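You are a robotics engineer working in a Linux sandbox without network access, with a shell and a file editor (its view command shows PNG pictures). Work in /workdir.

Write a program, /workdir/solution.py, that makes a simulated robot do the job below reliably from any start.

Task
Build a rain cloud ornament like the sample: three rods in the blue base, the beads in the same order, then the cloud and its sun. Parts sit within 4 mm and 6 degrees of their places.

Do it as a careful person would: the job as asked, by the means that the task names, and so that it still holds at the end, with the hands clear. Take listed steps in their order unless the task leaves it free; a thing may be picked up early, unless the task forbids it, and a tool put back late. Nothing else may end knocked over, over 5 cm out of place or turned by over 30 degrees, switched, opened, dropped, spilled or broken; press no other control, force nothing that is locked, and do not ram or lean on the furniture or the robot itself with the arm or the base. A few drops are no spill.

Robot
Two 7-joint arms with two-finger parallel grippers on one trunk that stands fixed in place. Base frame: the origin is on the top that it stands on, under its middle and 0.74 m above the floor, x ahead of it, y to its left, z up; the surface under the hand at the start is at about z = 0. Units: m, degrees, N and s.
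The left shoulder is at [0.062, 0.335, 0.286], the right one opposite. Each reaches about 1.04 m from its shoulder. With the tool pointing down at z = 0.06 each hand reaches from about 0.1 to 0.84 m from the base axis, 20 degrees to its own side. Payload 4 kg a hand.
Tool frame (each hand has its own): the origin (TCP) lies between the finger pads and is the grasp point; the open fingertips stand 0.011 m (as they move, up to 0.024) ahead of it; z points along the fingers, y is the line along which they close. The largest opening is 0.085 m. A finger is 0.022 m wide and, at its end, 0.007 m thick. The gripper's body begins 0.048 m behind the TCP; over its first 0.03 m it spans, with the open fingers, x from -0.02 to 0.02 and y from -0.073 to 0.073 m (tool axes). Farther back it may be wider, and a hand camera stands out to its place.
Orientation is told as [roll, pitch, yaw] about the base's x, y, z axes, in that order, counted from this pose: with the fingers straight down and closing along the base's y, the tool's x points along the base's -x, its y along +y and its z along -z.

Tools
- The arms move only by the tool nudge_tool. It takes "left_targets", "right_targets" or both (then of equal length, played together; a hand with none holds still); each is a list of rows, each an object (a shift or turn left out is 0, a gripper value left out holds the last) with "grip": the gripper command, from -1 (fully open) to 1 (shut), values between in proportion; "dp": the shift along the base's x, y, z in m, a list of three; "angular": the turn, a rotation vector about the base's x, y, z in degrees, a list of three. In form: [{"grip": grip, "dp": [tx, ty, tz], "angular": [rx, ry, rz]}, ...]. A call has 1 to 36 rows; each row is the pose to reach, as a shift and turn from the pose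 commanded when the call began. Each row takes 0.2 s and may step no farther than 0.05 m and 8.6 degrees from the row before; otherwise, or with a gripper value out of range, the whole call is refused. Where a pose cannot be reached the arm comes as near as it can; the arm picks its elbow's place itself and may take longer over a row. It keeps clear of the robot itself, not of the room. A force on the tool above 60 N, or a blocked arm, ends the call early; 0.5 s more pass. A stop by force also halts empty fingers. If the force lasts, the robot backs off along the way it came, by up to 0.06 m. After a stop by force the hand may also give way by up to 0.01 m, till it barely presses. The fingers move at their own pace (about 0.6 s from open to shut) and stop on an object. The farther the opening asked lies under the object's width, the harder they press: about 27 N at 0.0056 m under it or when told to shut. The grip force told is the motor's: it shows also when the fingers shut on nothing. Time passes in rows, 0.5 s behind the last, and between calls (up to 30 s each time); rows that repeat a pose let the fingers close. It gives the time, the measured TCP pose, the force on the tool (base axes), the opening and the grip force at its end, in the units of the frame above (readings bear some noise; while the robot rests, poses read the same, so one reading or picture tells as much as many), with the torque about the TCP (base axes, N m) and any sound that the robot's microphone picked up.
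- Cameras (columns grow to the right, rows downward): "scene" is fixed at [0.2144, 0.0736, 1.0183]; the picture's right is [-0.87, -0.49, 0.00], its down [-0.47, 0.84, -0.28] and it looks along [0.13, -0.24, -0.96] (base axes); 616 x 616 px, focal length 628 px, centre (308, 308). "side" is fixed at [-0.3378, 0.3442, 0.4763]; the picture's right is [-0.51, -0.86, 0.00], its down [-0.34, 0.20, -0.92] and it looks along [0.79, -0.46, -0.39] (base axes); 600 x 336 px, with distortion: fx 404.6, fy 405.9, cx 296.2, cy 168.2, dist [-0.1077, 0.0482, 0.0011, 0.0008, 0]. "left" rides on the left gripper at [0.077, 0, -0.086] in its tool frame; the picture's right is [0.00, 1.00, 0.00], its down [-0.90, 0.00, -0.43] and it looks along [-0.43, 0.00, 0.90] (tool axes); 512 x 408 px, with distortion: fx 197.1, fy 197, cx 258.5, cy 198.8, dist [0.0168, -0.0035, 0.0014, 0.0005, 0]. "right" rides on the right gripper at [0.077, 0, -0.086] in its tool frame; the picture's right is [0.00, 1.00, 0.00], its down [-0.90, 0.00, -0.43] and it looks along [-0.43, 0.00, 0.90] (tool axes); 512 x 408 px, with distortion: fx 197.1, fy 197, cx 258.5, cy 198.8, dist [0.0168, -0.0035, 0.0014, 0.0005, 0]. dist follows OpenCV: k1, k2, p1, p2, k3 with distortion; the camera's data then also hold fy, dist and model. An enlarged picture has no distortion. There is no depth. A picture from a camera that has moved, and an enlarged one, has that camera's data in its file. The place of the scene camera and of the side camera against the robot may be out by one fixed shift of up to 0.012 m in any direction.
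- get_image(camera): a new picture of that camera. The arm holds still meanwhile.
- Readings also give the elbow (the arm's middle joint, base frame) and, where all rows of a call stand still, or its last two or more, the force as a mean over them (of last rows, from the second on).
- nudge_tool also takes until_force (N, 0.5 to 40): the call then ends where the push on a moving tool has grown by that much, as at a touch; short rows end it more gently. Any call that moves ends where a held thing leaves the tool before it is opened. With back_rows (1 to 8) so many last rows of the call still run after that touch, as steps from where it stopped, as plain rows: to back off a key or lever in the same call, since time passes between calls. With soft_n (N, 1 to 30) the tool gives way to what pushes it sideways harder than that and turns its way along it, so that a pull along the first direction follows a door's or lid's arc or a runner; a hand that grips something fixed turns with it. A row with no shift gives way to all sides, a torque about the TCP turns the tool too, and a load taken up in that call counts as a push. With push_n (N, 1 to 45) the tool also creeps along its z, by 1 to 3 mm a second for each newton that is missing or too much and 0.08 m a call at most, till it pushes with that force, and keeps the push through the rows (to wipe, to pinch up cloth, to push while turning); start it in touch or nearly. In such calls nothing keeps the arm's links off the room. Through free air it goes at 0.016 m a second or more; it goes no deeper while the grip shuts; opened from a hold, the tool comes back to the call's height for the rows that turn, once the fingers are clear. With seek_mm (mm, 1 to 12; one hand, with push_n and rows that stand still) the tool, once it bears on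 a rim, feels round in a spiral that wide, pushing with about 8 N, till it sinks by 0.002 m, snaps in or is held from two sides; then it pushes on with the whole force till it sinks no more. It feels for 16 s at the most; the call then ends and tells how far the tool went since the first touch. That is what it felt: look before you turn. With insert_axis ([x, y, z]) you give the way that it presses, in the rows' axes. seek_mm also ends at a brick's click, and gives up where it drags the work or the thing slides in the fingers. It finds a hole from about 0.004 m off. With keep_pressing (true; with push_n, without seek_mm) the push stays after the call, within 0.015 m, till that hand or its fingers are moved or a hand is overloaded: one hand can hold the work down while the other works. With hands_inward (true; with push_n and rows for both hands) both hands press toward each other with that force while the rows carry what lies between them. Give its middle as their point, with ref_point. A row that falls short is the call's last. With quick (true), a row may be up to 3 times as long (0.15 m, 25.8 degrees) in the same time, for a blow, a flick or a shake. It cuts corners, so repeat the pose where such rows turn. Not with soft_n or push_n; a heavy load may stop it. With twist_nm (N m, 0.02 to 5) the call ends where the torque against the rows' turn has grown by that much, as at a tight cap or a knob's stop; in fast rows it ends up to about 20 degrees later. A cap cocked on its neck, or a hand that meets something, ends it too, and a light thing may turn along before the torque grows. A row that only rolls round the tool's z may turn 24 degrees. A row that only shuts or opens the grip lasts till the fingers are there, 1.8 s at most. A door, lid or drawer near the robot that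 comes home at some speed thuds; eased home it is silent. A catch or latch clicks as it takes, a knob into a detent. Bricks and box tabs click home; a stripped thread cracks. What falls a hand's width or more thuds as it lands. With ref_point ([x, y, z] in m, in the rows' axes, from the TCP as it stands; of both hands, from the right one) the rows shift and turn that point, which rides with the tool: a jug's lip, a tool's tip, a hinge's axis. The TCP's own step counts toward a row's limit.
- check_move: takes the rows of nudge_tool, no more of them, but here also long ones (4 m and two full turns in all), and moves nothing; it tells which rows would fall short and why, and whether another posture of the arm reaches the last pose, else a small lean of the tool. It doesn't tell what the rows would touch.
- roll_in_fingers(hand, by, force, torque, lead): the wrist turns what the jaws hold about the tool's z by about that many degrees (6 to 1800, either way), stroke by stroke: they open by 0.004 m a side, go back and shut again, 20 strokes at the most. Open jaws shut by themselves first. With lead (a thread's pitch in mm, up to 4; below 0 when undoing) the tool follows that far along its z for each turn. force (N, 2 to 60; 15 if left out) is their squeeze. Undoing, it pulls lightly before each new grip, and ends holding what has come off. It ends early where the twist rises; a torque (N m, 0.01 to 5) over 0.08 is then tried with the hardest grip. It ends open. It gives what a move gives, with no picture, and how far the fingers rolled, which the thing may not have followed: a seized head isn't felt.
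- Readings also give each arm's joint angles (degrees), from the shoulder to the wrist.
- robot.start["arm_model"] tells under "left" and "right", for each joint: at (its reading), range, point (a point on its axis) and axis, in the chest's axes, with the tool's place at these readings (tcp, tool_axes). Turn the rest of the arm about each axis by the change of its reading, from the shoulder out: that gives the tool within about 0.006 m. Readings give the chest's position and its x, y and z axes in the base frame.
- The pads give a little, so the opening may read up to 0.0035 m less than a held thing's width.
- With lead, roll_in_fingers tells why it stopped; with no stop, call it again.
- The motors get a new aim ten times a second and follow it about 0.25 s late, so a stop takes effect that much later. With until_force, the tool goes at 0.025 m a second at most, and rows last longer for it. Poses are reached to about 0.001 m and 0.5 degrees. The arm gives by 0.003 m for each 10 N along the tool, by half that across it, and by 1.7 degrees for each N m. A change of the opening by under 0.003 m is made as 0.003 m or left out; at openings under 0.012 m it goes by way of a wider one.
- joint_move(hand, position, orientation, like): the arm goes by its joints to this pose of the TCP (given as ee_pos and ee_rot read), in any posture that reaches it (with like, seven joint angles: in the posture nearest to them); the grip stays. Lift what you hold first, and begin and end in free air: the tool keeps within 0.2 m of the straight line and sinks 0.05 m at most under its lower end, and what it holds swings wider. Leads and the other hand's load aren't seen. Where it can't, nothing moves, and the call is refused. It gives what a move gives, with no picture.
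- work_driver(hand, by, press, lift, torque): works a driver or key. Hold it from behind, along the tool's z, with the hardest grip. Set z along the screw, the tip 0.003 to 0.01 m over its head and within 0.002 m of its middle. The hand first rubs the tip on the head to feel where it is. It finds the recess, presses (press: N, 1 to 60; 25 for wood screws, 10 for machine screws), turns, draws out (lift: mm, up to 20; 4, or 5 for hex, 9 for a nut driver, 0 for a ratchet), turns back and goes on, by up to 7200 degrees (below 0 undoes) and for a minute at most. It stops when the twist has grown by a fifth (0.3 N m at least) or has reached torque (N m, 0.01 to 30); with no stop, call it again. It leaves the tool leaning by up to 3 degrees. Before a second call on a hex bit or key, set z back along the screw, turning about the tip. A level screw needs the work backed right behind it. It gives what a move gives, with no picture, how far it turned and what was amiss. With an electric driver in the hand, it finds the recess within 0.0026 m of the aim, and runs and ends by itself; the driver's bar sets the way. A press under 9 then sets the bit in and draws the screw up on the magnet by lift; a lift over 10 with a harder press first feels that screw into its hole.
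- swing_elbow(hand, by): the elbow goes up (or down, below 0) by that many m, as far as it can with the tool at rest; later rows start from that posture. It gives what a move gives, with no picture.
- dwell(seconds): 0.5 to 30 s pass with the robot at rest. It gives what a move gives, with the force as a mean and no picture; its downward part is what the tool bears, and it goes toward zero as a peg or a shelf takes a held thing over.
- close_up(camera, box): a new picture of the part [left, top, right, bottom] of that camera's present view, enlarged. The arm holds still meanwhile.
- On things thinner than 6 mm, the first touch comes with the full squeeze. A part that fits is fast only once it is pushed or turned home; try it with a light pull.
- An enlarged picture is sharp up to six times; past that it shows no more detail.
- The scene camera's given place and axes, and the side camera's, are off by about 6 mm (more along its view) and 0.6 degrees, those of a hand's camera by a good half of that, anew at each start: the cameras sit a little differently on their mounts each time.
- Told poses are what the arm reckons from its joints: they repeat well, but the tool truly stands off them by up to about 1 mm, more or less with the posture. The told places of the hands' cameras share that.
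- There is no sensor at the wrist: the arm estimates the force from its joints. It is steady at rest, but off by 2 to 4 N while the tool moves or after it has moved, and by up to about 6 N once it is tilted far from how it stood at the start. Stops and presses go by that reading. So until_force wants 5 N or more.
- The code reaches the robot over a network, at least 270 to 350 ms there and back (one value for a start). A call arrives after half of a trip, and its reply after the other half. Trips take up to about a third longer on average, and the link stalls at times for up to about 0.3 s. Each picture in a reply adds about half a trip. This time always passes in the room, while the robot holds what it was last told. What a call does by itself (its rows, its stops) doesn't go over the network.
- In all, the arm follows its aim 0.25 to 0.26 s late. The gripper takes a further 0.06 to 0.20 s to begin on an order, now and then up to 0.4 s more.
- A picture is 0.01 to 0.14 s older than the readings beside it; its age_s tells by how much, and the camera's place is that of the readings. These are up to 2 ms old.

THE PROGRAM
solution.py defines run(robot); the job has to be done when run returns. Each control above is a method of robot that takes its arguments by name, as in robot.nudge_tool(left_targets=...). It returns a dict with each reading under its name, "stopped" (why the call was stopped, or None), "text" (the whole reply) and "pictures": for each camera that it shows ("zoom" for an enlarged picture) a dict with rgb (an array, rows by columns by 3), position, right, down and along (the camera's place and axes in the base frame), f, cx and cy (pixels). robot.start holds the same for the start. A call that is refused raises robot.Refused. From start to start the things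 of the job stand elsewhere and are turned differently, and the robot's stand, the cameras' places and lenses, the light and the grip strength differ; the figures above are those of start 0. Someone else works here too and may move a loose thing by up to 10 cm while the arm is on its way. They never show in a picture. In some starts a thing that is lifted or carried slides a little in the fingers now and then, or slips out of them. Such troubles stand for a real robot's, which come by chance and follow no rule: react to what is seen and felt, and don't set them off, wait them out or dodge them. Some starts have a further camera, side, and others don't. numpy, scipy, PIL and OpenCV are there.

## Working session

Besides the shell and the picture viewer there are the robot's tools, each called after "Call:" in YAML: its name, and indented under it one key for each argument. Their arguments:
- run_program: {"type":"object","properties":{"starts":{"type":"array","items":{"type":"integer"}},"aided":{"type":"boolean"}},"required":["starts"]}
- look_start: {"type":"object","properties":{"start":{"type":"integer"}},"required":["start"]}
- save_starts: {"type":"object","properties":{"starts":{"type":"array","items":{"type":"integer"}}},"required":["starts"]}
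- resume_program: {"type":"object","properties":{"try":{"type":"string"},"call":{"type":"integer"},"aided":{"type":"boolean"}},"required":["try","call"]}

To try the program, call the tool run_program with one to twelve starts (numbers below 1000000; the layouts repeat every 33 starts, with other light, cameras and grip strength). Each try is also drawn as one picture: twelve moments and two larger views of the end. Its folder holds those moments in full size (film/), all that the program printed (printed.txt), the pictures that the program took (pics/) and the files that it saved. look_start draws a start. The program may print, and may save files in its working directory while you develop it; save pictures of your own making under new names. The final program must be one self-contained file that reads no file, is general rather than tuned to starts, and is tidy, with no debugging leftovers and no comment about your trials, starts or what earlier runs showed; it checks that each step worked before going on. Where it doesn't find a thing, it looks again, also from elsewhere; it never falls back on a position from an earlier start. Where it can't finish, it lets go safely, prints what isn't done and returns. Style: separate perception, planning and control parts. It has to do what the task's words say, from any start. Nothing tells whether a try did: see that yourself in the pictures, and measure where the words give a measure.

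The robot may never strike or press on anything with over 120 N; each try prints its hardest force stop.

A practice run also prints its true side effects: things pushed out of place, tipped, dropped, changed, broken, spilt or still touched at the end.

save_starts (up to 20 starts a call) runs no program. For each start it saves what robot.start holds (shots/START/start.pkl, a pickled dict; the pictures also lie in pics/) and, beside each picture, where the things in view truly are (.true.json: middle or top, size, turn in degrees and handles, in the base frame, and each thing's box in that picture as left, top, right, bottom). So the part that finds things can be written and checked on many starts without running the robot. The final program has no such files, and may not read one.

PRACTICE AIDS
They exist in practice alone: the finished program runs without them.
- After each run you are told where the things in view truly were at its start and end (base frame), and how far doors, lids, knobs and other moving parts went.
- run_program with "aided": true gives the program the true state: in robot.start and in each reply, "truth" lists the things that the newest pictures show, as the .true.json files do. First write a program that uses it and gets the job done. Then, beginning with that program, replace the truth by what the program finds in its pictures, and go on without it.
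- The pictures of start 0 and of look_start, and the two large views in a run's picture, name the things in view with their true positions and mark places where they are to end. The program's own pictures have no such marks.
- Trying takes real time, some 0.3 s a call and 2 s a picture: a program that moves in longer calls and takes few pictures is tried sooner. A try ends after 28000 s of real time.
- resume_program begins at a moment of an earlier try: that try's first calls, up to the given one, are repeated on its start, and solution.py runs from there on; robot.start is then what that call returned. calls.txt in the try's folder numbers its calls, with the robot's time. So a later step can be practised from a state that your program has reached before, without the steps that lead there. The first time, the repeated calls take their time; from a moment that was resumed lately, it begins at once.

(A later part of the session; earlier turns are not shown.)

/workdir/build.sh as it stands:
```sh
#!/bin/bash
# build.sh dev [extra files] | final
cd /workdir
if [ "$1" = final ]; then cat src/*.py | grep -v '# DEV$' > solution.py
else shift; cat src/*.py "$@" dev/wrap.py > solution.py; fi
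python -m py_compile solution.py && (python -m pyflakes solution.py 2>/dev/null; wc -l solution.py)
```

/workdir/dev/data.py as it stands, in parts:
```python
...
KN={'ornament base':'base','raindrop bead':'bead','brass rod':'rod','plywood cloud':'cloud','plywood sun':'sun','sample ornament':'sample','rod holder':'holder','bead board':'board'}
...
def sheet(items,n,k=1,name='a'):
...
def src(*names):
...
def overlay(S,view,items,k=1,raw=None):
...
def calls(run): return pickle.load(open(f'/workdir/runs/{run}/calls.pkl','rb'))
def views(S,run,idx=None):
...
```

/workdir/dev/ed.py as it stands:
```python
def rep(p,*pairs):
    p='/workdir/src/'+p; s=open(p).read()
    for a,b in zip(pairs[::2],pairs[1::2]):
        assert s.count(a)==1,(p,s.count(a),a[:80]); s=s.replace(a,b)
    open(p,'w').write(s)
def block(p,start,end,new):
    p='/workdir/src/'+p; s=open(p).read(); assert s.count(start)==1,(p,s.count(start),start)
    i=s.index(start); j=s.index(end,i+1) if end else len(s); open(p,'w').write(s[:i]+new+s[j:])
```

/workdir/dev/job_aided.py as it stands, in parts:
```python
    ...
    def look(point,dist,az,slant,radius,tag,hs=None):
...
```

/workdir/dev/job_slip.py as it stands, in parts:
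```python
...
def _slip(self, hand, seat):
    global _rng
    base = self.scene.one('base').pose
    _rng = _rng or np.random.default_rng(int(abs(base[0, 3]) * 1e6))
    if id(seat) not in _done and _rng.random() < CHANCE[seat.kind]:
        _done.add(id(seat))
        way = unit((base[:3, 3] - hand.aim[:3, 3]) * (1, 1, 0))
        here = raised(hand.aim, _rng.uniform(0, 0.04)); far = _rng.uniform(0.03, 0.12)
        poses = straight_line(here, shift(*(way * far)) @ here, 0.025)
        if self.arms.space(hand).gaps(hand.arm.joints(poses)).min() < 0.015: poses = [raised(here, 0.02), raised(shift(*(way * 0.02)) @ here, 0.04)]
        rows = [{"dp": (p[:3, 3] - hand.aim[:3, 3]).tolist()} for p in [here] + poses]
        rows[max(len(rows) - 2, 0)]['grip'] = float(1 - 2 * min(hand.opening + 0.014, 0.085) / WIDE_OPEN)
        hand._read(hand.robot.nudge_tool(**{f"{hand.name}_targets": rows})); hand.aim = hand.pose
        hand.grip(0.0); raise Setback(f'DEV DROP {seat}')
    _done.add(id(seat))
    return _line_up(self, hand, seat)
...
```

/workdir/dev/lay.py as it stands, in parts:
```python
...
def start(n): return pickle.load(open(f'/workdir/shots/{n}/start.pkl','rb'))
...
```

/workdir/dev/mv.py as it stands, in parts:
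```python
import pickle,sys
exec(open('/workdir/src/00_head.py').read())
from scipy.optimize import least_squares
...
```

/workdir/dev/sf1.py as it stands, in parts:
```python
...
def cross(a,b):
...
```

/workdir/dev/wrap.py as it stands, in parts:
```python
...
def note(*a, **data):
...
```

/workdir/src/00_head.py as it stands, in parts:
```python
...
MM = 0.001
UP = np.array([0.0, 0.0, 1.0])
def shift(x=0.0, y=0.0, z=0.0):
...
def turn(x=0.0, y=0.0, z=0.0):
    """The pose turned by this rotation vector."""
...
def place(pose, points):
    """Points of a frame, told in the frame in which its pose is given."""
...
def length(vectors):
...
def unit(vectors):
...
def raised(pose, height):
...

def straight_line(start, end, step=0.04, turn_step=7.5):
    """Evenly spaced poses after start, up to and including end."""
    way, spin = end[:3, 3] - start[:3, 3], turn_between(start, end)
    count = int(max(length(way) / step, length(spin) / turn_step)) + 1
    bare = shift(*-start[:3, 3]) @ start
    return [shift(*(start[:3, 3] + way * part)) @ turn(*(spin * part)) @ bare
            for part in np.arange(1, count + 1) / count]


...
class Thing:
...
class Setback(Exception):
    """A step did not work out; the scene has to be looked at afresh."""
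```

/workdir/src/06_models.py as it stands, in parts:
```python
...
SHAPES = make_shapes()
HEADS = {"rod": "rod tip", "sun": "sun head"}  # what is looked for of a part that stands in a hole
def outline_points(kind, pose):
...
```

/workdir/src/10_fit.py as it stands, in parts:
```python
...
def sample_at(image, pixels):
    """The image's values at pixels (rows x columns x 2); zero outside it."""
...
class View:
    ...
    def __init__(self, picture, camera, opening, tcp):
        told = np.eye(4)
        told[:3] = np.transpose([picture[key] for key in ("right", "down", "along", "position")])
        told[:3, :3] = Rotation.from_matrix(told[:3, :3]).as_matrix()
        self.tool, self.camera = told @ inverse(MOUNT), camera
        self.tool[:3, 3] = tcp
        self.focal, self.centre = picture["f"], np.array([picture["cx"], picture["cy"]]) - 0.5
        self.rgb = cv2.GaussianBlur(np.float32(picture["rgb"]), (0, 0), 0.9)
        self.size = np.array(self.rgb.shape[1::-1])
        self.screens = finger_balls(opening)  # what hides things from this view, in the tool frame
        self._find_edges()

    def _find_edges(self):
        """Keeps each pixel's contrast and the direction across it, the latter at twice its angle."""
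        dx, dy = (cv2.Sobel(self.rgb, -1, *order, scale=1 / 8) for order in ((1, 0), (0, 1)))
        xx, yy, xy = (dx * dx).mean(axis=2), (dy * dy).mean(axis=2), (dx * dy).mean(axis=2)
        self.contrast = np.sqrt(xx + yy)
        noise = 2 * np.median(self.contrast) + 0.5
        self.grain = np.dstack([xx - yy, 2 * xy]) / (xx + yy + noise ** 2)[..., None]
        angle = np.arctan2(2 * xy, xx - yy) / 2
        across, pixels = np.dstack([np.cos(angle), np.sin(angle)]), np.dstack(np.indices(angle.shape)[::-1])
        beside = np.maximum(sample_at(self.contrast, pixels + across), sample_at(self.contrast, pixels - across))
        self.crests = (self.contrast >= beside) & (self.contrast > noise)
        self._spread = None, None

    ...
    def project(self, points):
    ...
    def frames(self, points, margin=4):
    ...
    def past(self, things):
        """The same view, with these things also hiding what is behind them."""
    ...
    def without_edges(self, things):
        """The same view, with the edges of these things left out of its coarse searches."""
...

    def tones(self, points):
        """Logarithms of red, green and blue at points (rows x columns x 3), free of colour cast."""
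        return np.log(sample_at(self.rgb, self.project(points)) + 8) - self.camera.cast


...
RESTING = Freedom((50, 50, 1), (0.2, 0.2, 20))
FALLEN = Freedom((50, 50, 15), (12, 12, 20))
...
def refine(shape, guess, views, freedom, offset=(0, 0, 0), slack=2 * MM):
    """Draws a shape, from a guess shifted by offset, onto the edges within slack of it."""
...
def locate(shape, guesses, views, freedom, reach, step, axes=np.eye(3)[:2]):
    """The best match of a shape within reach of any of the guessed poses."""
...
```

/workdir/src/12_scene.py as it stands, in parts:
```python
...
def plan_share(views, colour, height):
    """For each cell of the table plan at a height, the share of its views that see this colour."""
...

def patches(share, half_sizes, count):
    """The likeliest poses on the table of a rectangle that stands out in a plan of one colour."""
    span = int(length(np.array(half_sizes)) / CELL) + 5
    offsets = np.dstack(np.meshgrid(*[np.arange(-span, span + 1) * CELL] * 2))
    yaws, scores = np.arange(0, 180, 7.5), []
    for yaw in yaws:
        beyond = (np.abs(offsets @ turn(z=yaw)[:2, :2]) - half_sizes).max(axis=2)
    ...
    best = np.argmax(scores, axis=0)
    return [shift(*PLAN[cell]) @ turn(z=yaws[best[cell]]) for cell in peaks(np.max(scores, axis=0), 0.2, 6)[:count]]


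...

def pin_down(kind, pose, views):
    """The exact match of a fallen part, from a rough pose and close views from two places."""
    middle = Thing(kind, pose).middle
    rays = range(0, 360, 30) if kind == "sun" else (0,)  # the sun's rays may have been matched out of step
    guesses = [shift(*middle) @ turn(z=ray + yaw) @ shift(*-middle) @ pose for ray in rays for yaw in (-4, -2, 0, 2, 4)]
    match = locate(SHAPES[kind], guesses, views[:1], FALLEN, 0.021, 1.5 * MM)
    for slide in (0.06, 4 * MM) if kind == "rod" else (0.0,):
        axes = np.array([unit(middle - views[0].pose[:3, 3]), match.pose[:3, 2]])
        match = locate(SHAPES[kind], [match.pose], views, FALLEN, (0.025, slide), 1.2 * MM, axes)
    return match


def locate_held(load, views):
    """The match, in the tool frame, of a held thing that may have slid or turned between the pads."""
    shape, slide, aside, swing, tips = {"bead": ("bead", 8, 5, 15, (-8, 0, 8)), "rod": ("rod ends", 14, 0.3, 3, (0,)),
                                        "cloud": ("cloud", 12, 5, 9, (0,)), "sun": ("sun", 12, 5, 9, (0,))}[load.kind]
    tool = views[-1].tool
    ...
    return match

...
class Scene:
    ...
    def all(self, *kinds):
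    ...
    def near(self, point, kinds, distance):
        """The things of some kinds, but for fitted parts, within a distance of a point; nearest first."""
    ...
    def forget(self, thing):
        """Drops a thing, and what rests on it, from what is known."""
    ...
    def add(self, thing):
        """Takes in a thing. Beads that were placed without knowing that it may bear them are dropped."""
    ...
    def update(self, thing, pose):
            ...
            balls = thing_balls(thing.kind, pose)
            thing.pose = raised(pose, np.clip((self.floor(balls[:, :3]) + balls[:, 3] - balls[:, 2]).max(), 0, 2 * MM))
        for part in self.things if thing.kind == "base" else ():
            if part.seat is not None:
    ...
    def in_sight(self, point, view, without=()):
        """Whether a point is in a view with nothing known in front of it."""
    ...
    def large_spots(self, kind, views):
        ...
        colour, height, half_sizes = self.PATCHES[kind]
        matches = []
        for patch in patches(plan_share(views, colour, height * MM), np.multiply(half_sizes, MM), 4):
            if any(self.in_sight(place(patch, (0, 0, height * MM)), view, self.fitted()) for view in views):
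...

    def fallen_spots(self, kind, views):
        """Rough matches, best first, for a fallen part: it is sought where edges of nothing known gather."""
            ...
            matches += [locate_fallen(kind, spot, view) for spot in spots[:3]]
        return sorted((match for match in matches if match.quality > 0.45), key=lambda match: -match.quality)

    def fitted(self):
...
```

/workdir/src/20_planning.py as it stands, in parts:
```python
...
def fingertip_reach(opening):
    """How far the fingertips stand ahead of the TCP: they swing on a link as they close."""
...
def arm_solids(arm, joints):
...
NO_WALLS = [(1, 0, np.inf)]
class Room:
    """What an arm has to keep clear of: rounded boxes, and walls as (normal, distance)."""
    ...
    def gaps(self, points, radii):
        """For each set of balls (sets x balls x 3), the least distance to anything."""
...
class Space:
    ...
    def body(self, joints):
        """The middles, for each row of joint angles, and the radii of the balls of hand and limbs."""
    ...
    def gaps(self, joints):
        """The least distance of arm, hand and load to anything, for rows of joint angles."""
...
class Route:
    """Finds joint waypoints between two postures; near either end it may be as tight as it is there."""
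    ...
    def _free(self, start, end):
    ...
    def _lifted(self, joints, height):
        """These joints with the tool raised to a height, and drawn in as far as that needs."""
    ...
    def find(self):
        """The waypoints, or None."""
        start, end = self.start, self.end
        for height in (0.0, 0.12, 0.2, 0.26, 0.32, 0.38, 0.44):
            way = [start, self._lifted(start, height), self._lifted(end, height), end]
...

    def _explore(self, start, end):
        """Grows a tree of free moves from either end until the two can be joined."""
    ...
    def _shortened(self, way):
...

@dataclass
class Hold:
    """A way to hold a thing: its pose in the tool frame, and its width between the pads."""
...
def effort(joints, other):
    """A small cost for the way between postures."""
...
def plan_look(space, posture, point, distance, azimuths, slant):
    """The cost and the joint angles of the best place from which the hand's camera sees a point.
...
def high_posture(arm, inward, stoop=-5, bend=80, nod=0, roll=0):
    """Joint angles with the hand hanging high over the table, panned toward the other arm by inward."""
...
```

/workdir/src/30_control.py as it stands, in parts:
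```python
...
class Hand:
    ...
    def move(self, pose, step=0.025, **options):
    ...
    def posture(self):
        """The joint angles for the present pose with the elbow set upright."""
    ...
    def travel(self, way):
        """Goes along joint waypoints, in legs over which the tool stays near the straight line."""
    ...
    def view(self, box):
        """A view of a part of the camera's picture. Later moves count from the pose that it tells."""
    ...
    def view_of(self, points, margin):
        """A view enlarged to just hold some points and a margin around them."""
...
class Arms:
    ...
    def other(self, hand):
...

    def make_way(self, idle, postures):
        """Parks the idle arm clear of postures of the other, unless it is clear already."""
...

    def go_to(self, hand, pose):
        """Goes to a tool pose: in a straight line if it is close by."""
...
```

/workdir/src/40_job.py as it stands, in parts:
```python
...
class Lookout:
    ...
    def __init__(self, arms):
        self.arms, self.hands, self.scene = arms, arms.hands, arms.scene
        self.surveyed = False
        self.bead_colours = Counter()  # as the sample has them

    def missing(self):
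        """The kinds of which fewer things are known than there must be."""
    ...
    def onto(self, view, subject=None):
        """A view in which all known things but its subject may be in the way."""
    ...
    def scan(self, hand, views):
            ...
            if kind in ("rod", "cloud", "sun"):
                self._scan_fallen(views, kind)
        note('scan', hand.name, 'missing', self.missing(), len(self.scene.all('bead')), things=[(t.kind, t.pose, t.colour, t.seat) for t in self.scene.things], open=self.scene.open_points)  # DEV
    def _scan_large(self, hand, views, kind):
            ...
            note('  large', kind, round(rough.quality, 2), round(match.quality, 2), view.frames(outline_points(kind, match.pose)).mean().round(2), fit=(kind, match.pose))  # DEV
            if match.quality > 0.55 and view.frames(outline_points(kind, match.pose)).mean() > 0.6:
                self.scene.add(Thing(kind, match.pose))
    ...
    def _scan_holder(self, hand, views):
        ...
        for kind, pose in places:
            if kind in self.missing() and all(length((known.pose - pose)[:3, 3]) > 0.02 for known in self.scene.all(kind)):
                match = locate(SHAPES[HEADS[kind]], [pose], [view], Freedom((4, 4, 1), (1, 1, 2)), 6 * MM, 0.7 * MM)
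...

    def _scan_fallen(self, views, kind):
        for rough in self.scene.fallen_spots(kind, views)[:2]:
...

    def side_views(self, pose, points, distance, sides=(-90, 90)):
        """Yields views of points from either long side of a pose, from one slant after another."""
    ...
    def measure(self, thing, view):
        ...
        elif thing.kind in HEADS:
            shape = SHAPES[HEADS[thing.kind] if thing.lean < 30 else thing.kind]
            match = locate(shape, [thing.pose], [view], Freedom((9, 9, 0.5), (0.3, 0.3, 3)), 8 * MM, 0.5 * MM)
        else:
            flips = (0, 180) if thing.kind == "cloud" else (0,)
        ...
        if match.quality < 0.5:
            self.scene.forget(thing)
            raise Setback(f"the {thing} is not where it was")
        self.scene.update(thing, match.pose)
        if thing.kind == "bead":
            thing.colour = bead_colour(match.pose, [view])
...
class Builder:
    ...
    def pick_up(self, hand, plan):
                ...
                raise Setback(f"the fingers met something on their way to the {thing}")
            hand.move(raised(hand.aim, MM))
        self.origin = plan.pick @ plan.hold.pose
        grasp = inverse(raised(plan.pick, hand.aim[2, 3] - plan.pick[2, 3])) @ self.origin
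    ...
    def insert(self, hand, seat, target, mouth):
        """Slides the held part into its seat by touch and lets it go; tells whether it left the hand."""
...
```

View /workdir/view/a.png

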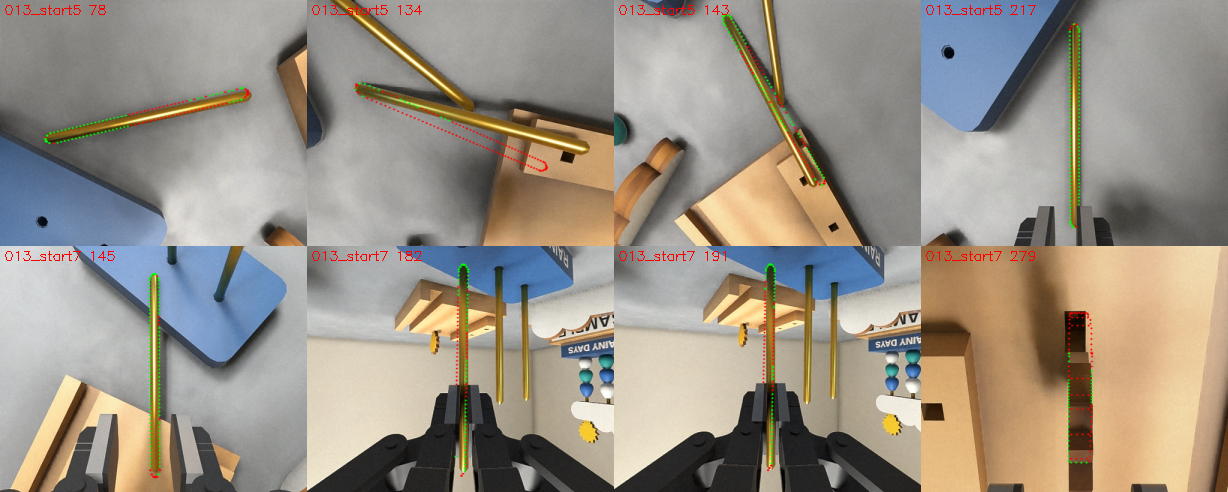

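```bash
cd /workdir && python - <<'E'
import sys; sys.path.insert(0,'dev')
from ed import *
block('12_scene.py','        matches = []\n        for patch in patches(','    def fallen_spots','''        spots = [patch for patch in patches(plan_share(views, colour, height * MM), np.multiply(half_sizes, MM))
                 if not self.near(patch[:3, 3], self.PATCHES, 5 * MM)
                 and any(self.in_sight(place(patch, (0, 0, height * MM)), view, self.fitted()) for view in views)]
        matches = [locate(SHAPES[kind], [spot @ turn(z=flip + yaw) for flip in (0, 180) for yaw in range(-9, 10, 3)],
                          views, RESTING, 0.021, 3 * MM) for spot in spots[:5]]
        return best_first(match for match in matches if not self.near(match.pose[:3, 3], self.PATCHES, 5 * MM))

''')
rep('12_scene.py','def patches(share, half_sizes, count):','def patches(share, half_sizes):',', 0.2, 6)[:count]]',', 0.2, 6)[:30]]',
'''        return sorted((match for match in matches if match.quality > 0.45), key=lambda match: -match.quality)''','''        return best_first(match for match in matches if not self.near(Thing(kind, match.pose).middle, ["sample"], MM))''',
'0, 2 * MM))\n        for part','0, 4 * MM))\n        for part')
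rep('10_fit.py','''@dataclass
class Freedom:''','''def best_first(matches):
    """The matches that are worth a closer look."""
    return sorted((match for match in matches if match.quality > 0.42), key=lambda match: -match.quality)


@dataclass
class Freedom:''')
rep('00_head.py','''def straight_line(''','''def swung(pose, point, spin):
    """A pose turned about a point by a rotation vector, both told in the outer frame."""
    return shift(*point) @ turn(*spin) @ shift(*-point) @ pose


def straight_line(''','''    bare = shift(*-start[:3, 3]) @ start
    return [shift(*(start[:3, 3] + way * part)) @ turn(*(spin * part)) @ bare
            for part in np.arange(1, count + 1) / count]''','''    return [shift(*(way * part)) @ swung(start, start[:3, 3], spin * part) for part in np.arange(1, count + 1) / count]''')
block('12_scene.py','def pin_down','def locate_held','''def pin_down(kind, pose, views):
    """The exact match of a fallen part, from a rough pose and close views from two places."""
    middle = Thing(kind, pose).middle
    yaws = range(0, 360, 5) if kind == "sun" else np.arange(-15, 16, 1.5)  # the sun's rays all look alike
    guesses = [swung(pose, middle, yaw * UP) for yaw in yaws]
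    pose = locate(SHAPES[kind], guesses, views[:1], FALLEN, 0.024, 1.2 * MM).pose
    for depth, slide, step in ((0.04, 0.05, 1.2 * MM), (0.015, 6 * MM, 0.6 * MM)):
        middle = Thing(kind, pose).middle
        axes = np.array([unit(middle - views[0].pose[:3, 3]), pose[:3, 0 if kind == "cloud" else 2]])
        guesses = [swung(pose, middle, tilt * unit(np.cross(*axes))) for tilt in range(-28, 29, 4)]
        match = locate(SHAPES[kind], guesses, views, FALLEN, (depth, slide * (kind == "rod")), step, axes)
        pose = match.pose
    return match


''')
block('40_job.py','    def _scan_fallen','    def side_views','''    def _scan_fallen(self, hand, views, kind):
        matches = [locate(SHAPES[kind], [rough.pose], [hand.view_of(outline_points(kind, rough.pose), 0.03)],
                          FALLEN, 4 * MM, MM) for rough in self.scene.fallen_spots(kind, views)[:3]]
        for rough in best_first(matches)[:1]:
            points, close = outline_points(kind, rough.pose), []
            hand = self.look_at(points.mean(axis=0), 0.22, range(0, 360, 90), 5)
            aside, here = 0.02 * unit(np.cross(rough.pose[:3, 2 if kind == "rod" else 0], UP)), hand.aim
            for side in (1, -1):
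                hand.move(shift(*(side * aside)) @ here)
                close.append(self.onto(hand.view_of(points, 0.03)).without_edges(self.scene.things))
            match = pin_down(kind, rough.pose, close)
            note('  fallen', kind, round(rough.quality, 2), round(match.quality, 2), match.count, Thing(kind, match.pose).middle * 1000, round(Thing(kind, match.pose).lean, 1), fit=(kind, match.pose), rough=rough.pose, known=[(t.kind, t.pose) for t in self.scene.things])  # DEV
            if match.quality > 0.6:
                self.scene.add(Thing(kind, match.pose))

    def look_at(self, point, distance, azimuths, slant):
        """Brings an empty hand's camera to face a point; gives that hand."""
        options = [(*plan_look(self.arms.space(hand), hand.posture(), point, distance, azimuths, slant), hand)
                   for hand in self.hands if not hand.load]
        for _, joints, hand in sorted(options, key=lambda option: option[0]):
            if joints is not None:
                with contextlib.suppress(Setback):
                    self.arms.go(hand, joints)
                    return hand
        raise Setback("there is no place to look from")

''')
rep('40_job.py','self._scan_fallen(views, kind)','self._scan_fallen(hand, views, kind)',
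'if match.quality > 0.55 and view.frames(outline','if match.quality > 0.6 and view.frames(outline',
'''            if kind in self.missing() and all(length((known.pose - pose)[:3, 3]) > 0.02 for known in self.scene.all(kind)):''',
'''            refuted = sum(length(point - pose[:3, 3]) < 0.01 for point in self.letdowns) > 1
            if kind in self.missing() and not refuted and not self.scene.near(pose[:3, 3], [kind], 0.015):''',
'''        self.surveyed = False
''','''        self.surveyed = False
        self.letdowns = []  # points at which a close look did not show what was expected
''','''            self.scene.forget(thing)
            raise Setback(f"the {thing} is not where it was")
        self.scene.update''','''            self.scene.forget(thing)
            self.letdowns.append(thing.pose[:3, 3])
            raise Setback(f"the {thing} is not where it was")
        self.scene.update''','''            hand.move(raised(hand.aim, MM))
''','''            advance = fingertip_reach(plan.hold.width) - fingertip_reach(plan.opening)
            hand.move(raised(hand.aim, advance - 0.7 * MM if plan.hold.grazing else MM))
''')
block('20_planning.py','''        for height in (0.0, 0.12, 0.2''','''    def _explore''','''        tucked = [np.r_[joints[0], -8, 0, 132, 0, 56, joints[6]] for joints in (start, end)]
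        for between, height in itertools.product(([], tucked), (0.0, 0.12, 0.2, 0.26, 0.32, 0.38, 0.44)):
            way = [start, self._lifted(start, height), *between, self._lifted(end, height), end]
            if all(self._free(a, b) for a, b in zip(way, way[1:])):
                return self._shortened(way)
        way = self._explore(start, end)
        return way and self._shortened(way)

''')
block('30_control.py','    def make_way','    def go_to','''    def make_way(self, idle, postures, outward=False):
        """Parks the idle arm clear of postures of the other, unless it is clear already; or else turned outward."""
        beside = Room([solid for joints in postures for solid in arm_solids(self.other(idle).arm, joints)], NO_WALLS)
        space = self.space(idle)
        if beside.gaps(*space.body(idle.joints))[0] > 0.09 and not outward:
            return
        parks = np.array([high_posture(idle.arm, inward, *form) for inward in range(-105, 1 if outward else 120, 15)
                          for form in ((-5, 80), (-8, 118), (-8, 50, 28))])
        parks = np.r_[[idle.joints], parks[space.gaps(parks) > 0.015]]
        points, radii = space.body(parks)
        clearances = np.minimum([beside.gaps(points[:, :count], radii[:count]) for count in (len(space.balls), None)], 0.25)
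        costs = 0.1 * effort(parks, idle.joints) - clearances.mean(axis=0)
        costs[0] += 1 if outward else -0.02
        for index in itertools.takewhile(bool, np.argsort(costs)[:4]):
            way = self._route(idle, parks[index])
            if way:
                idle.travel(way)
                return

    def _route(self, hand, joints):
        way = Route(self.space(hand, other_postures=[self.other(hand).joints]), hand.posture(), joints).find()
        if not way: note('NO WAY', hand.name, hand.posture(), joints)  # DEV
        return way

    def go(self, hand, joints):
        for outward in (False, True):
            self.make_way(self.other(hand), np.linspace(hand.posture(), joints, 6)[1:], outward)
            way = self._route(hand, joints) if np.abs(hand.joints - joints).max() > 1 else [joints]
            if way:
                break
        if not way or not hand.travel(way):
            raise Setback(f"the {hand.name} arm did not get through")

''')
E
grep -n "end_gaps" src/20_planning.py; cat > dev/t_pin.py <<'E'
import sys; sys.path.insert(0,'/workdir/dev')
from data import *
import time
S=src(); S.note=lambda *a,**k:None; items=[]
for d in sorted(sum((glob.glob(f'/workdir/runs/{a}*') for a in sys.argv[1:]),[])):
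    r=os.path.basename(d); c=calls(r)
    for i,x in enumerate(c):
        for n in x['notes']:
            if 'rough' in n:
                kind=n['fit'][0]; E=views(S,r,[i-2,i]); K=[S.Thing(*t) for t in n.get('known',[])]; t0=time.time()
                m=S.pin_down(kind,n['rough'],[e['view'].past(K).without_edges(K) for e in E])
                T=[t for y in c[i-3:i+3] for t in y['reply'].get('truth') or [] if KN[t['name']]==kind] or [dict(centre=(9,9,9))]; p=S.place(m.pose,(0,0,.066 if kind=='rod' else .029))
                t=min(T,key=lambda t:S.length(t['centre']-p)); print(r[:3],r[9:],i,kind,round(m.quality,2),((p-t['centre'])*1000).round(),round(S.Thing(kind,m.pose).lean),t.get('tilt'),f'{time.time()-t0:.0f}s')
                if m.quality<.75: items.append((overlay(S,E[1]['view'],[(S.SHAPES[kind],m.pose)],1,E[1]['pic']['rgb']),f'{r} {i}'))
if items: sheet(items[:8],4,0.6)
E
python dev/t_pin.py 013
```

```text
184:        self.end_points, self.end_gaps = self.arm.chain(ends)[2][:, :3, 3], space.gaps(ends)
190:        needed = np.minimum((self.end_gaps - 0.003 + 0.15 * distances).min(axis=1), Space.TRAVEL_GAP)
013 11 65 cloud 0.4 [200.  19.   1.] 10 0 1s
013 11 91 cloud 0.46 [190. 320.  -8.] 95 0 1s
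013 11 98 cloud 0.18 [-420.  827.  -40.] 74 0 1s
013 11 113 cloud 0.08 [ -0. -30. -10.] 98 0 1s
013 5 78 rod 0.91 [-0. -1. -1.] 90 90 3s
013 5 134 rod 0.83 [ 1. -0.  3.] 115 113 3s
013 5 143 rod 0.87 [ 1. -0.  2.] 114 113 3s
013 5 156 rod 0.93 [-0. -1. -2.] 112 113 3s
013 5 211 rod 0.9 [ 1.  0. -1.] 90 90 3s
013 5 233 rod 0.9 [-0.  0. -0.] 91 90 3s
013 5 257 rod 0.73 [-1. -3. -6.] 86 90 3s
013 5 267 rod 0.76 [-1. -3. -7.] 86 90 3s
013 5 277 rod 0.77 [ 1.  0. -2.] 92 90 3s
013 5 297 rod 0.79 [ 1.  1. -0.] 95 90 3s
013 5 321 rod 0.87 [ 0. -0.  0.] 91 90 3s
013 7 112 rod 0.73 [-1.  3.  5.] 87 87 3s
013 7 167 rod 0.74 [ 0.  1. -5.] 92 87 2s
```

```bash
cd /workdir && python - <<'E'
import sys; sys.path.insert(0,'dev')
from ed import *
block('12_scene.py','    for depth, slide, step in ((0.04','def locate_held','''    middle = Thing(kind, pose).middle
    sight, along = unit(middle - views[0].pose[:3, 3]), pose[:3, 0 if kind == "cloud" else 2]
    across = unit(np.cross(sight, along))
    pose = locate(SHAPES[kind], [swung(pose, middle, tilt * across) for tilt in range(-28, 29, 4)], views, FALLEN,
                  (0.04, 0.05 * (kind == "rod")), 1.2 * MM, np.array([sight, along])).pose
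    middle = Thing(kind, pose).middle
    return max((refine(SHAPES[kind], swung(pose, middle, 4 * tilt * across), views, FALLEN,
                       (5 * depth * sight + 0.8 * aside * across) * MM, MM)
                for tilt, depth, aside in itertools.product((-1, 0, 1), repeat=3)), key=lambda match: match.quality)


''')
E
sed -i 's/<.75/<.85/' dev/t_pin.py; python dev/t_pin.py 013_start5 013_start7
```

```text
013 5 78 rod 0.91 [-0. -1. -1.] 90 90 3s
013 5 134 rod 0.83 [ 1. -0.  2.] 114 113 3s
013 5 143 rod 0.88 [ 1. -0.  2.] 114 113 3s
013 5 156 rod 0.93 [-0. -1. -2.] 112 113 2s
013 5 211 rod 0.9 [ 1.  0. -1.] 90 90 3s
013 5 233 rod 0.9 [-0.  0. -0.] 91 90 3s
013 5 257 rod 0.73 [-1. -3. -6.] 86 90 3s
013 5 267 rod 0.76 [-1. -3. -7.] 86 90 3s
013 5 277 rod 0.88 [ 0. -1.  1.] 86 90 3s
013 5 297 rod 0.91 [-0. -0.  1.] 90 90 3s
013 5 321 rod 0.87 [ 0. -0.  0.] 91 90 3s
013 7 112 rod 0.74 [-1.  3.  5.] 88 87 3s
013 7 167 rod 0.86 [ 0.  1. -0.] 87 87 3s
```

```bash
cd /workdir && python - <<'E'
import sys; sys.path.insert(0,'dev')
from data import *
S=src(); S.note=lambda *a,**k:None; items=[]
for r,i in (('013_start5',257),('013_start5',277),('013_start7',112)):
    c=calls(r); n=[n for n in c[i]['notes'] if 'rough' in n][0]; E=views(S,r,[i-2,i]); m=S.pin_down('rod',n['rough'],[e['view'] for e in E])
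    for e in E:
        v=e['view']; a=m.pose[:3,2]; mid=S.place(m.pose,(0,0,.066)); b=S.unit(np.cross(mid-v.pose[:3,3],a))
        U,W=np.meshgrid(np.arange(-72,72,.15),np.arange(-8,8,.15)); im=S.sample_at(e['pic']['rgb'],v.project(mid+(U[...,None]*a+W[...,None]*b)/1000)).copy()
        for w in(-3,3): im[int((w+8)/.15),::8]=(255,0,0)
        for u in(-66,66): im[::4,int((u+72)/.15)]=(255,0,0)
        items.append((im,str(e['i'])))
sheet(items,1,0.9)
E
```

```text
(no output)
```

View /workdir/view/a.png

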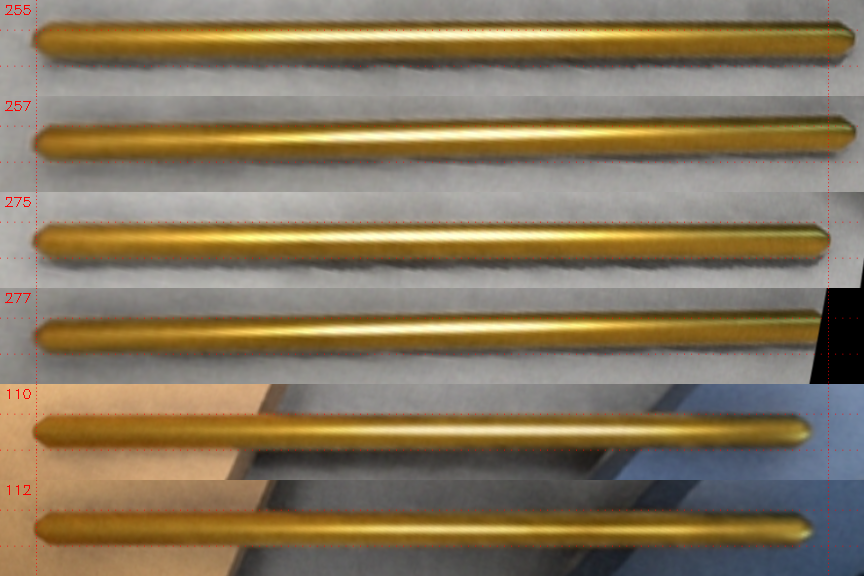

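```bash
cd /workdir && python - <<'E'
import sys; sys.path.insert(0,'dev')
from ed import *
rep('10_fit.py','        self._find_edges()\n','        self._find_edges(self.rgb)\n','def _find_edges(self):','def _find_edges(self, image):','cv2.Sobel(self.rgb,','cv2.Sobel(image,',
'''    def tones(self''','''    def by_tint(self):
        """The same view with the edges of its yellowness, which brass has but not its gleam and shadow."""
        tones = np.log(self.rgb + 8) - np.float32(self.camera.cast)
        view = copy.copy(self)
        view._find_edges(200 * np.clip(tones[..., :2] - tones[..., 2:], 0, 0.8))
        return view

    def tones(self''')
rep('40_job.py','''                close.append(self.onto(hand.view_of(points, 0.03)).without_edges(self.scene.things))
''','''                view = self.onto(hand.view_of(points, 0.03))
                close.append((view.by_tint() if kind == "rod" else view).without_edges(self.scene.things))
''')
E
sed -i "s/e\['view'\].past(K)/(e['view'].by_tint() if kind=='rod' else e['view']).past(K)/" dev/t_pin.py; python dev/t_pin.py 013_start5 013_start7
```

```text
013 5 78 rod 0.89 [ 0. -1. -2.] 90 90 3s
013 5 134 rod 0.72 [ 1. -0.  2.] 115 113 3s
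013 5 143 rod 0.78 [ 0. -0.  1.] 114 113 2s
013 5 156 rod 0.85 [-0. -1. -2.] 112 113 2s
013 5 211 rod 0.92 [ 1.  1. -1.] 91 90 3s
013 5 233 rod 0.95 [-0.  0. -1.] 90 90 3s
013 5 257 rod 0.93 [ 0.  1. -2.] 90 90 3s
013 5 267 rod 0.94 [ 1.  1. -2.] 90 90 3s
013 5 277 rod 0.92 [ 0.  0. -2.] 90 90 3s
013 5 297 rod 0.91 [-0. -0.  0.] 89 90 3s
013 5 321 rod 0.96 [ 0. -0. -1.] 90 90 3s
013 7 112 rod 0.77 [-1.  3.  4.] 88 87 3s
013 7 167 rod 0.89 [ 0.  1. -1.] 87 87 3s
```

```bash
cd /workdir && python - <<'E'
import sys; sys.path.insert(0,'dev')
from ed import *
rep('12_scene.py','(5 * depth * sight + 0.8 * aside * across) * MM, MM)','(5 * depth * sight + 1.5 * slide * along) * MM, 1.5 * MM)','for tilt, depth, aside in','for tilt, depth, slide in')
rep('40_job.py','''            shape = SHAPES[HEADS[thing.kind] if thing.lean < 30 else thing.kind]
''','''            shape = SHAPES[HEADS[thing.kind] if thing.lean < 30 else thing.kind]
            view = view.by_tint() if shape is SHAPES["rod"] else view
''')
E
python dev/t_pin.py 013_start7; sed -i 's/rod=0.6/rod=0.4/; s/_rng.uniform(0, 0.04); far = _rng.uniform(0.03, 0.12)/_rng.uniform(0.01, 0.045); far = _rng.uniform(0.07, 0.14)/; s/len(rows) - 2/len(rows) - 3/; s/^    if id(seat) not in _done and/    if id(seat) not in _done and abs(hand.load.pose[2, 2]) > 0.8 and/' dev/job_slip.py; ./build.sh dev dev/job_slip.py; cat > dev/slips.sh <<'E'
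for d in runs/$1*; do echo == $d; sed -n '/SETBACK/,$p' $d/notes.txt | grep -v "near\|as was ask\|measure base\|mouth rod\|scan \|seated? [a-z]* 0.[0-2]\|lean 0$\|in holder [a-z]* 0.[0-3]" | sed 's/ t=[0-9]* cpu=[0-9]*//; s/  */ /g' | cut -c1-85 | head -${N:-40}; done
E
```

```text
013 7 112 rod 0.77 [-1.  3.  5.] 88 87 3s
013 7 167 rod 0.89 [ 0.  1. -1.] 87 87 2s
2147 solution.py
```

Call:
run_program:
  starts: [5,11,12,26]
  aided: true

```text
start 5: the program ran to its end; ended at 592 s after 300 calls; force stops 0; side effects: none; picture: runs/014_start5/film.png
truly, at the start (base frame, m): ornament base middle [0.439, -0.171, 0.015], turned -161.0 degrees; raindrop bead middle [0.388, -0.035, 0.014], turned -86.0 degrees; raindrop bead middle [0.467, 0.079, 0.014], turned 158.0 degrees; raindrop bead middle [0.313, 0.222, 0.014], turned -112.0 degrees; raindrop bead middle [0.271, -0.171, 0.014], turned 0.0 degrees; raindrop bead middle [0.2, -0.223, 0.014], turned -71.0 degrees; raindrop bead middle [0.23, 0.147, 0.014], turned 24.0 degrees; raindrop bead middle [0.442, 0.157, 0.014], turned 105.0 degrees; raindrop bead middle [0.285, -0.227, 0.014], turned 2.0 degrees; raindrop bead middle [0.405, 0.206, 0.014], turned 54.0 degrees; brass rod middle [0.374, -0.362, 0.076], turned -101.0 degrees; brass rod middle [0.365, -0.406, 0.076], turned -101.0 degrees; brass rod middle [0.357, -0.45, 0.076], turned -101.0 degrees; plywood cloud middle [0.244, -0.28, 0.029], turned -174.0 degrees; plywood sun middle [0.309, -0.461, 0.039], turned -101.0 degrees; bead board middle [0.335, 0.09, 0.01], turned -90.0 degrees
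truly, at the end (base frame, m): ornament base middle [0.439, -0.171, 0.015], turned -161.0 degrees; raindrop bead middle [0.388, -0.035, 0.014], turned -86.0 degrees; raindrop bead middle [0.467, 0.079, 0.014], turned 158.0 degrees; raindrop bead middle [0.313, 0.222, 0.014], turned -112.0 degrees; raindrop bead middle [0.271, -0.171, 0.014], turned 0.0 degrees; raindrop bead middle [0.2, -0.223, 0.014], turned -71.0 degrees; raindrop bead middle [0.23, 0.147, 0.014], turned 24.0 degrees; raindrop bead middle [0.442, 0.157, 0.014], turned 105.0 degrees; raindrop bead middle [0.285, -0.227, 0.014], turned 2.0 degrees; raindrop bead middle [0.405, 0.206, 0.014], turned 54.0 degrees; brass rod middle [0.439, -0.171, 0.072], turned -101.0 degrees; brass rod middle [0.478, -0.157, 0.072], turned -102.0 degrees; brass rod middle [0.399, -0.184, 0.072], turned -46.0 degrees; plywood cloud middle [0.438, -0.171, 0.151], turned -161.0 degrees; plywood sun middle [0.33, -0.414, 0.054], turned -101.0 degrees; rod holder middle [0.314, -0.406, 0.02], turned -101.0 degrees
Not done: sun (no sun was found)

start 11: the program ran to its end; ended at 674 s after 333 calls; force stops 0; side effects: none; picture: runs/014_start11/film.png
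truly, at the start (base frame, m): ornament base middle [0.328, -0.14, 0.015], turned 111.0 degrees; raindrop bead middle [0.224, -0.037, 0.014], turned 163.0 degrees; raindrop bead middle [0.197, 0.209, 0.014], turned 148.0 degrees; raindrop bead middle [0.15, 0.133, 0.026], turned -127.0 degrees; raindrop bead middle [0.115, -0.213, 0.014], turned 15.0 degrees; raindrop bead middle [0.282, 0.147, 0.026], turned 50.0 degrees; raindrop bead middle [0.054, 0.176, 0.014], turned 104.0 degrees; raindrop bead middle [0.251, -0.255, 0.014], turned 165.0 degrees; raindrop bead middle [0.147, -0.162, 0.014], turned -128.0 degrees; raindrop bead middle [0.046, -0.221, 0.014], turned 16.0 degrees; brass rod middle [0.339, -0.38, 0.076], turned -109.0 degrees; brass rod middle [0.324, -0.422, 0.076], turned -109.0 degrees; brass rod middle [0.31, -0.465, 0.076], turned -109.0 degrees; plywood cloud middle [0.145, -0.455, 0.029], turned 81.0 degrees; plywood sun middle [0.261, -0.469, 0.039], turned -109.0 degrees; rod holder middle [0.274, -0.416, 0.02], turned -109.0 degrees
truly, at the end (base frame, m): ornament base middle [0.328, -0.14, 0.015], turned 111.0 degrees; raindrop bead middle [0.224, -0.037, 0.014], turned 163.0 degrees; raindrop bead middle [0.197, 0.209, 0.014], turned 148.0 degrees; raindrop bead middle [0.15, 0.133, 0.026], turned -127.0 degrees; raindrop bead middle [0.115, -0.213, 0.014], turned 15.0 degrees; raindrop bead middle [0.282, 0.147, 0.026], turned 50.0 degrees; raindrop bead middle [0.054, 0.176, 0.014], turned 104.0 degrees; raindrop bead middle [0.251, -0.255, 0.014], turned 165.0 degrees; raindrop bead middle [0.147, -0.162, 0.014], turned -128.0 degrees; raindrop bead middle [0.046, -0.221, 0.014], turned 16.0 degrees; brass rod middle [0.314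, -0.101, 0.072], turned 109.0 degrees; brass rod middle [0.343, -0.179, 0.072], turned -25.0 degrees; brass rod middle [0.329, -0.14, 0.072], turned -9.0 degrees; plywood cloud middle [0.328, -0.139, 0.151], turned 110.0 degrees; plywood sun middle [0.274, -0.402, 0.054], turned -109.0 degrees; bead board middle [0.22, 0.095, 0.01], turned -86.0 degrees
Not done: sun (no sun was found)

start 12: the program ran to its end; ended at 988 s after 494 calls; force stops 0; side effects: none; picture: runs/014_start12/film.png
truly, at the start (base frame, m): ornament base middle [0.229, -0.226, 0.015], turned 8.0 degrees; raindrop bead middle [0.38, -0.115, 0.014], turned -71.0 degrees; raindrop bead middle [0.471, 0.184, 0.014], turned 117.0 degrees; raindrop bead middle [0.238, 0.094, 0.026], turned -79.0 degrees; raindrop bead middle [0.272, -0.104, 0.014], turned -57.0 degrees; raindrop bead middle [0.417, -0.032, 0.014], turned 66.0 degrees; raindrop bead middle [0.371, -0.002, 0.014], turned 83.0 degrees; raindrop bead middle [0.459, 0.059, 0.014], turned -122.0 degrees; raindrop bead middle [0.206, -0.14, 0.014], turned -82.0 degrees; raindrop bead middle [0.348, -0.253, 0.014], turned -24.0 degrees; brass rod middle [0.361, -0.373, 0.076], turned -119.0 degrees; brass rod middle [0.34, -0.412, 0.076], turned -119.0 degrees; brass rod middle [0.318, -0.451, 0.076], turned -119.0 degrees; plywood cloud middle [0.47, -0.377, 0.029], turned -31.0 degrees; plywood sun middle [0.269, -0.447, 0.039], turned -119.0 degrees; rod holder middle [0.291, -0.397, 0.02], turned -119.0 degrees
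truly, at the end (base frame, m): ornament base middle [0.229, -0.226, 0.015], turned 8.0 degrees; raindrop bead middle [0.38, -0.115, 0.014], turned -71.0 degrees; raindrop bead middle [0.471, 0.184, 0.014], turned 117.0 degrees; raindrop bead middle [0.238, 0.094, 0.026], turned -79.0 degrees; raindrop bead middle [0.272, -0.104, 0.014], turned -57.0 degrees; raindrop bead middle [0.417, -0.032, 0.014], turned 66.0 degrees; raindrop bead middle [0.371, -0.002, 0.014], turned 83.0 degrees; raindrop bead middle [0.459, 0.059, 0.014], turned -122.0 degrees; raindrop bead middle [0.206, -0.14, 0.014], turned -82.0 degrees; raindrop bead middle [0.348, -0.253, 0.014], turned -24.0 degrees; brass rod middle [0.271, -0.22, 0.072], turned -6.0 degrees; brass rod middle [0.229, -0.226, 0.072], turned -157.0 degrees; brass rod middle [0.187, -0.233, 0.072], turned -92.0 degrees; plywood cloud middle [0.23, -0.226, 0.151], turned 8.0 degrees; plywood sun middle [0.238, -0.368, 0.036], turned -118.0 degrees; bead board middle [0.231, 0.072, 0.01], turned -61.0 degrees
Not done: sun (no sun was found)

start 26: the program ran to its end; ended at 728 s after 380 calls; force stops 0; side effects: none; picture: runs/014_start26/film.png
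truly, at the start (base frame, m): ornament base middle [0.385, -0.209, 0.015], turned -169.0 degrees; raindrop bead middle [0.34, 0.214, 0.014], turned -130.0 degrees; raindrop bead middle [0.205, 0.166, 0.014], turned 172.0 degrees; raindrop bead middle [0.25, -0.07, 0.026], turned 65.0 degrees; raindrop bead middle [0.426, 0.012, 0.014], turned -89.0 degrees; raindrop bead middle [0.214, -0.118, 0.014], turned -5.0 degrees; raindrop bead middle [0.158, 0.017, 0.026], turned -129.0 degrees; raindrop bead middle [0.355, -0.087, 0.014], turned -91.0 degrees; raindrop bead middle [0.403, -0.065, 0.014], turned -99.0 degrees; raindrop bead middle [0.427, 0.224, 0.014], turned -163.0 degrees; brass rod middle [0.244, -0.229, 0.076], turned -85.0 degrees; brass rod middle [0.248, -0.274, 0.076], turned -85.0 degrees; brass rod middle [0.252, -0.318, 0.076], turned -85.0 degrees; plywood cloud middle [0.46, -0.441, 0.029], turned 84.0 degrees; plywood sun middle [0.209, -0.342, 0.039], turned -85.0 degrees; sample ornament middle [0.632, -0.239, 0.121], turned -101.0 degrees
truly, at the end (base frame, m): ornament base middle [0.385, -0.209, 0.015], turned -169.0 degrees; raindrop bead middle [0.34, 0.214, 0.014], turned -130.0 degrees; raindrop bead middle [0.205, 0.166, 0.014], turned 172.0 degrees; raindrop bead middle [0.25, -0.07, 0.026], turned 65.0 degrees; raindrop bead middle [0.426, 0.012, 0.014], turned -89.0 degrees; raindrop bead middle [0.214, -0.118, 0.014], turned -5.0 degrees; raindrop bead middle [0.158, 0.017, 0.026], turned -129.0 degrees; raindrop bead middle [0.355, -0.087, 0.014], turned -91.0 degrees; raindrop bead middle [0.403, -0.065, 0.014], turned -99.0 degrees; raindrop bead middle [0.427, 0.224, 0.014], turned -163.0 degrees; brass rod middle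 [0.385, -0.209, 0.072], turned -79.0 degrees; brass rod middle [0.426, -0.201, 0.072], turned -48.0 degrees; brass rod middle [0.344, -0.217, 0.072], turned -50.0 degrees; plywood cloud middle [0.385, -0.21, 0.151], turned -169.0 degrees; plywood sun middle [0.325, -0.319, 0.003], turned -76.0 degrees; rod holder middle [0.199, -0.288, 0.02], turned -85.0 degrees
Not done: sun (the base is not where it was)
```

```bash
cd /workdir && N=99 bash dev/slips.sh 014 | grep "==\|SETBACK\|fallen\|insert\|NO WAY\|stopped" | awk '/==/{n=0} n++<19'
```

```text
== runs/014_start11
[66] SETBACK DEV DROP rod
[84] fallen rod 0.91 0.91 288 [ 322.6 -296.6 2.3] 90.2
[104] insert rod lift 0 depth 24.3 short -0.3 False
[126] insert rod lift 0 depth 24.2 short -0.2 False
[155] insert rod lift 0 depth 25.1 short -1.1 False
[170] SETBACK DEV DROP cloud
[206] insert cloud lift 0 depth 16.6 short -0.6 False
[220] SETBACK DEV DROP sun
[238] SETBACK the sun is not where it was
== runs/014_start12
[64] SETBACK DEV DROP rod
[82] fallen rod 0.91 0.92 292 [ 220. -309. 2.] 89.7
[101] insert rod lift 0 depth 23.7 short 0.3 False
[115] SETBACK DEV DROP rod
[131] fallen rod 0.92 0.91 288 [ 250.4 -397.8 26.9] 88.9
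[153] insert rod lift 0 depth -0.2 short 24.2 False
[164] insert rod lift 0 depth 4.8 short 19.2 False
[176] stopped nudge_tool stopped in row 3 (left hand): the held thing left the tool; 
[176] insert rod lift 0 depth 17.9 short 6.1 False
[179] SETBACK the rod is not seen in its place
[199] fallen rod 0.79 0.9 292 [ 209.4 -338.5 2. ] 89.5
[222] insert rod lift 0 depth 0.8 short 23.2 False
[231] insert rod lift 0 depth 1.9 short 22.1 False
[241] insert rod lift 0 depth 4.0 short 20.0 False
[252] insert rod lift 0 depth 6.5 short 17.5 False
[263] stopped nudge_tool stopped in row 12 (left hand): the held thing left the tool;
[263] insert rod lift 0 depth 23.6 short 0.4 False
[266] SETBACK the rod is not seen in its place
== runs/014_start26
[140] SETBACK DEV DROP cloud
[167] insert cloud lift 0 depth 16.9 short -0.9 False
[183] SETBACK DEV DROP sun
[203] fallen sun 0.73 0.71 427 [ 314.4 -321. 4.6] 88.7
[220] SETBACK the base is not where it was
[245] SETBACK the base is not where it was
[270] SETBACK the base is not where it was
[295] SETBACK the base is not where it was
[320] SETBACK the base is not where it was
[345] SETBACK the base is not where it was
[370] SETBACK the base is not where it was
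== runs/014_start5
[107] SETBACK DEV DROP rod
[134] insert rod lift 0 depth 23.6 short 0.4 False
[150] SETBACK DEV DROP cloud
[180] insert cloud lift 0 depth 16.7 short -0.7 False
[194] SETBACK DEV DROP sun
```

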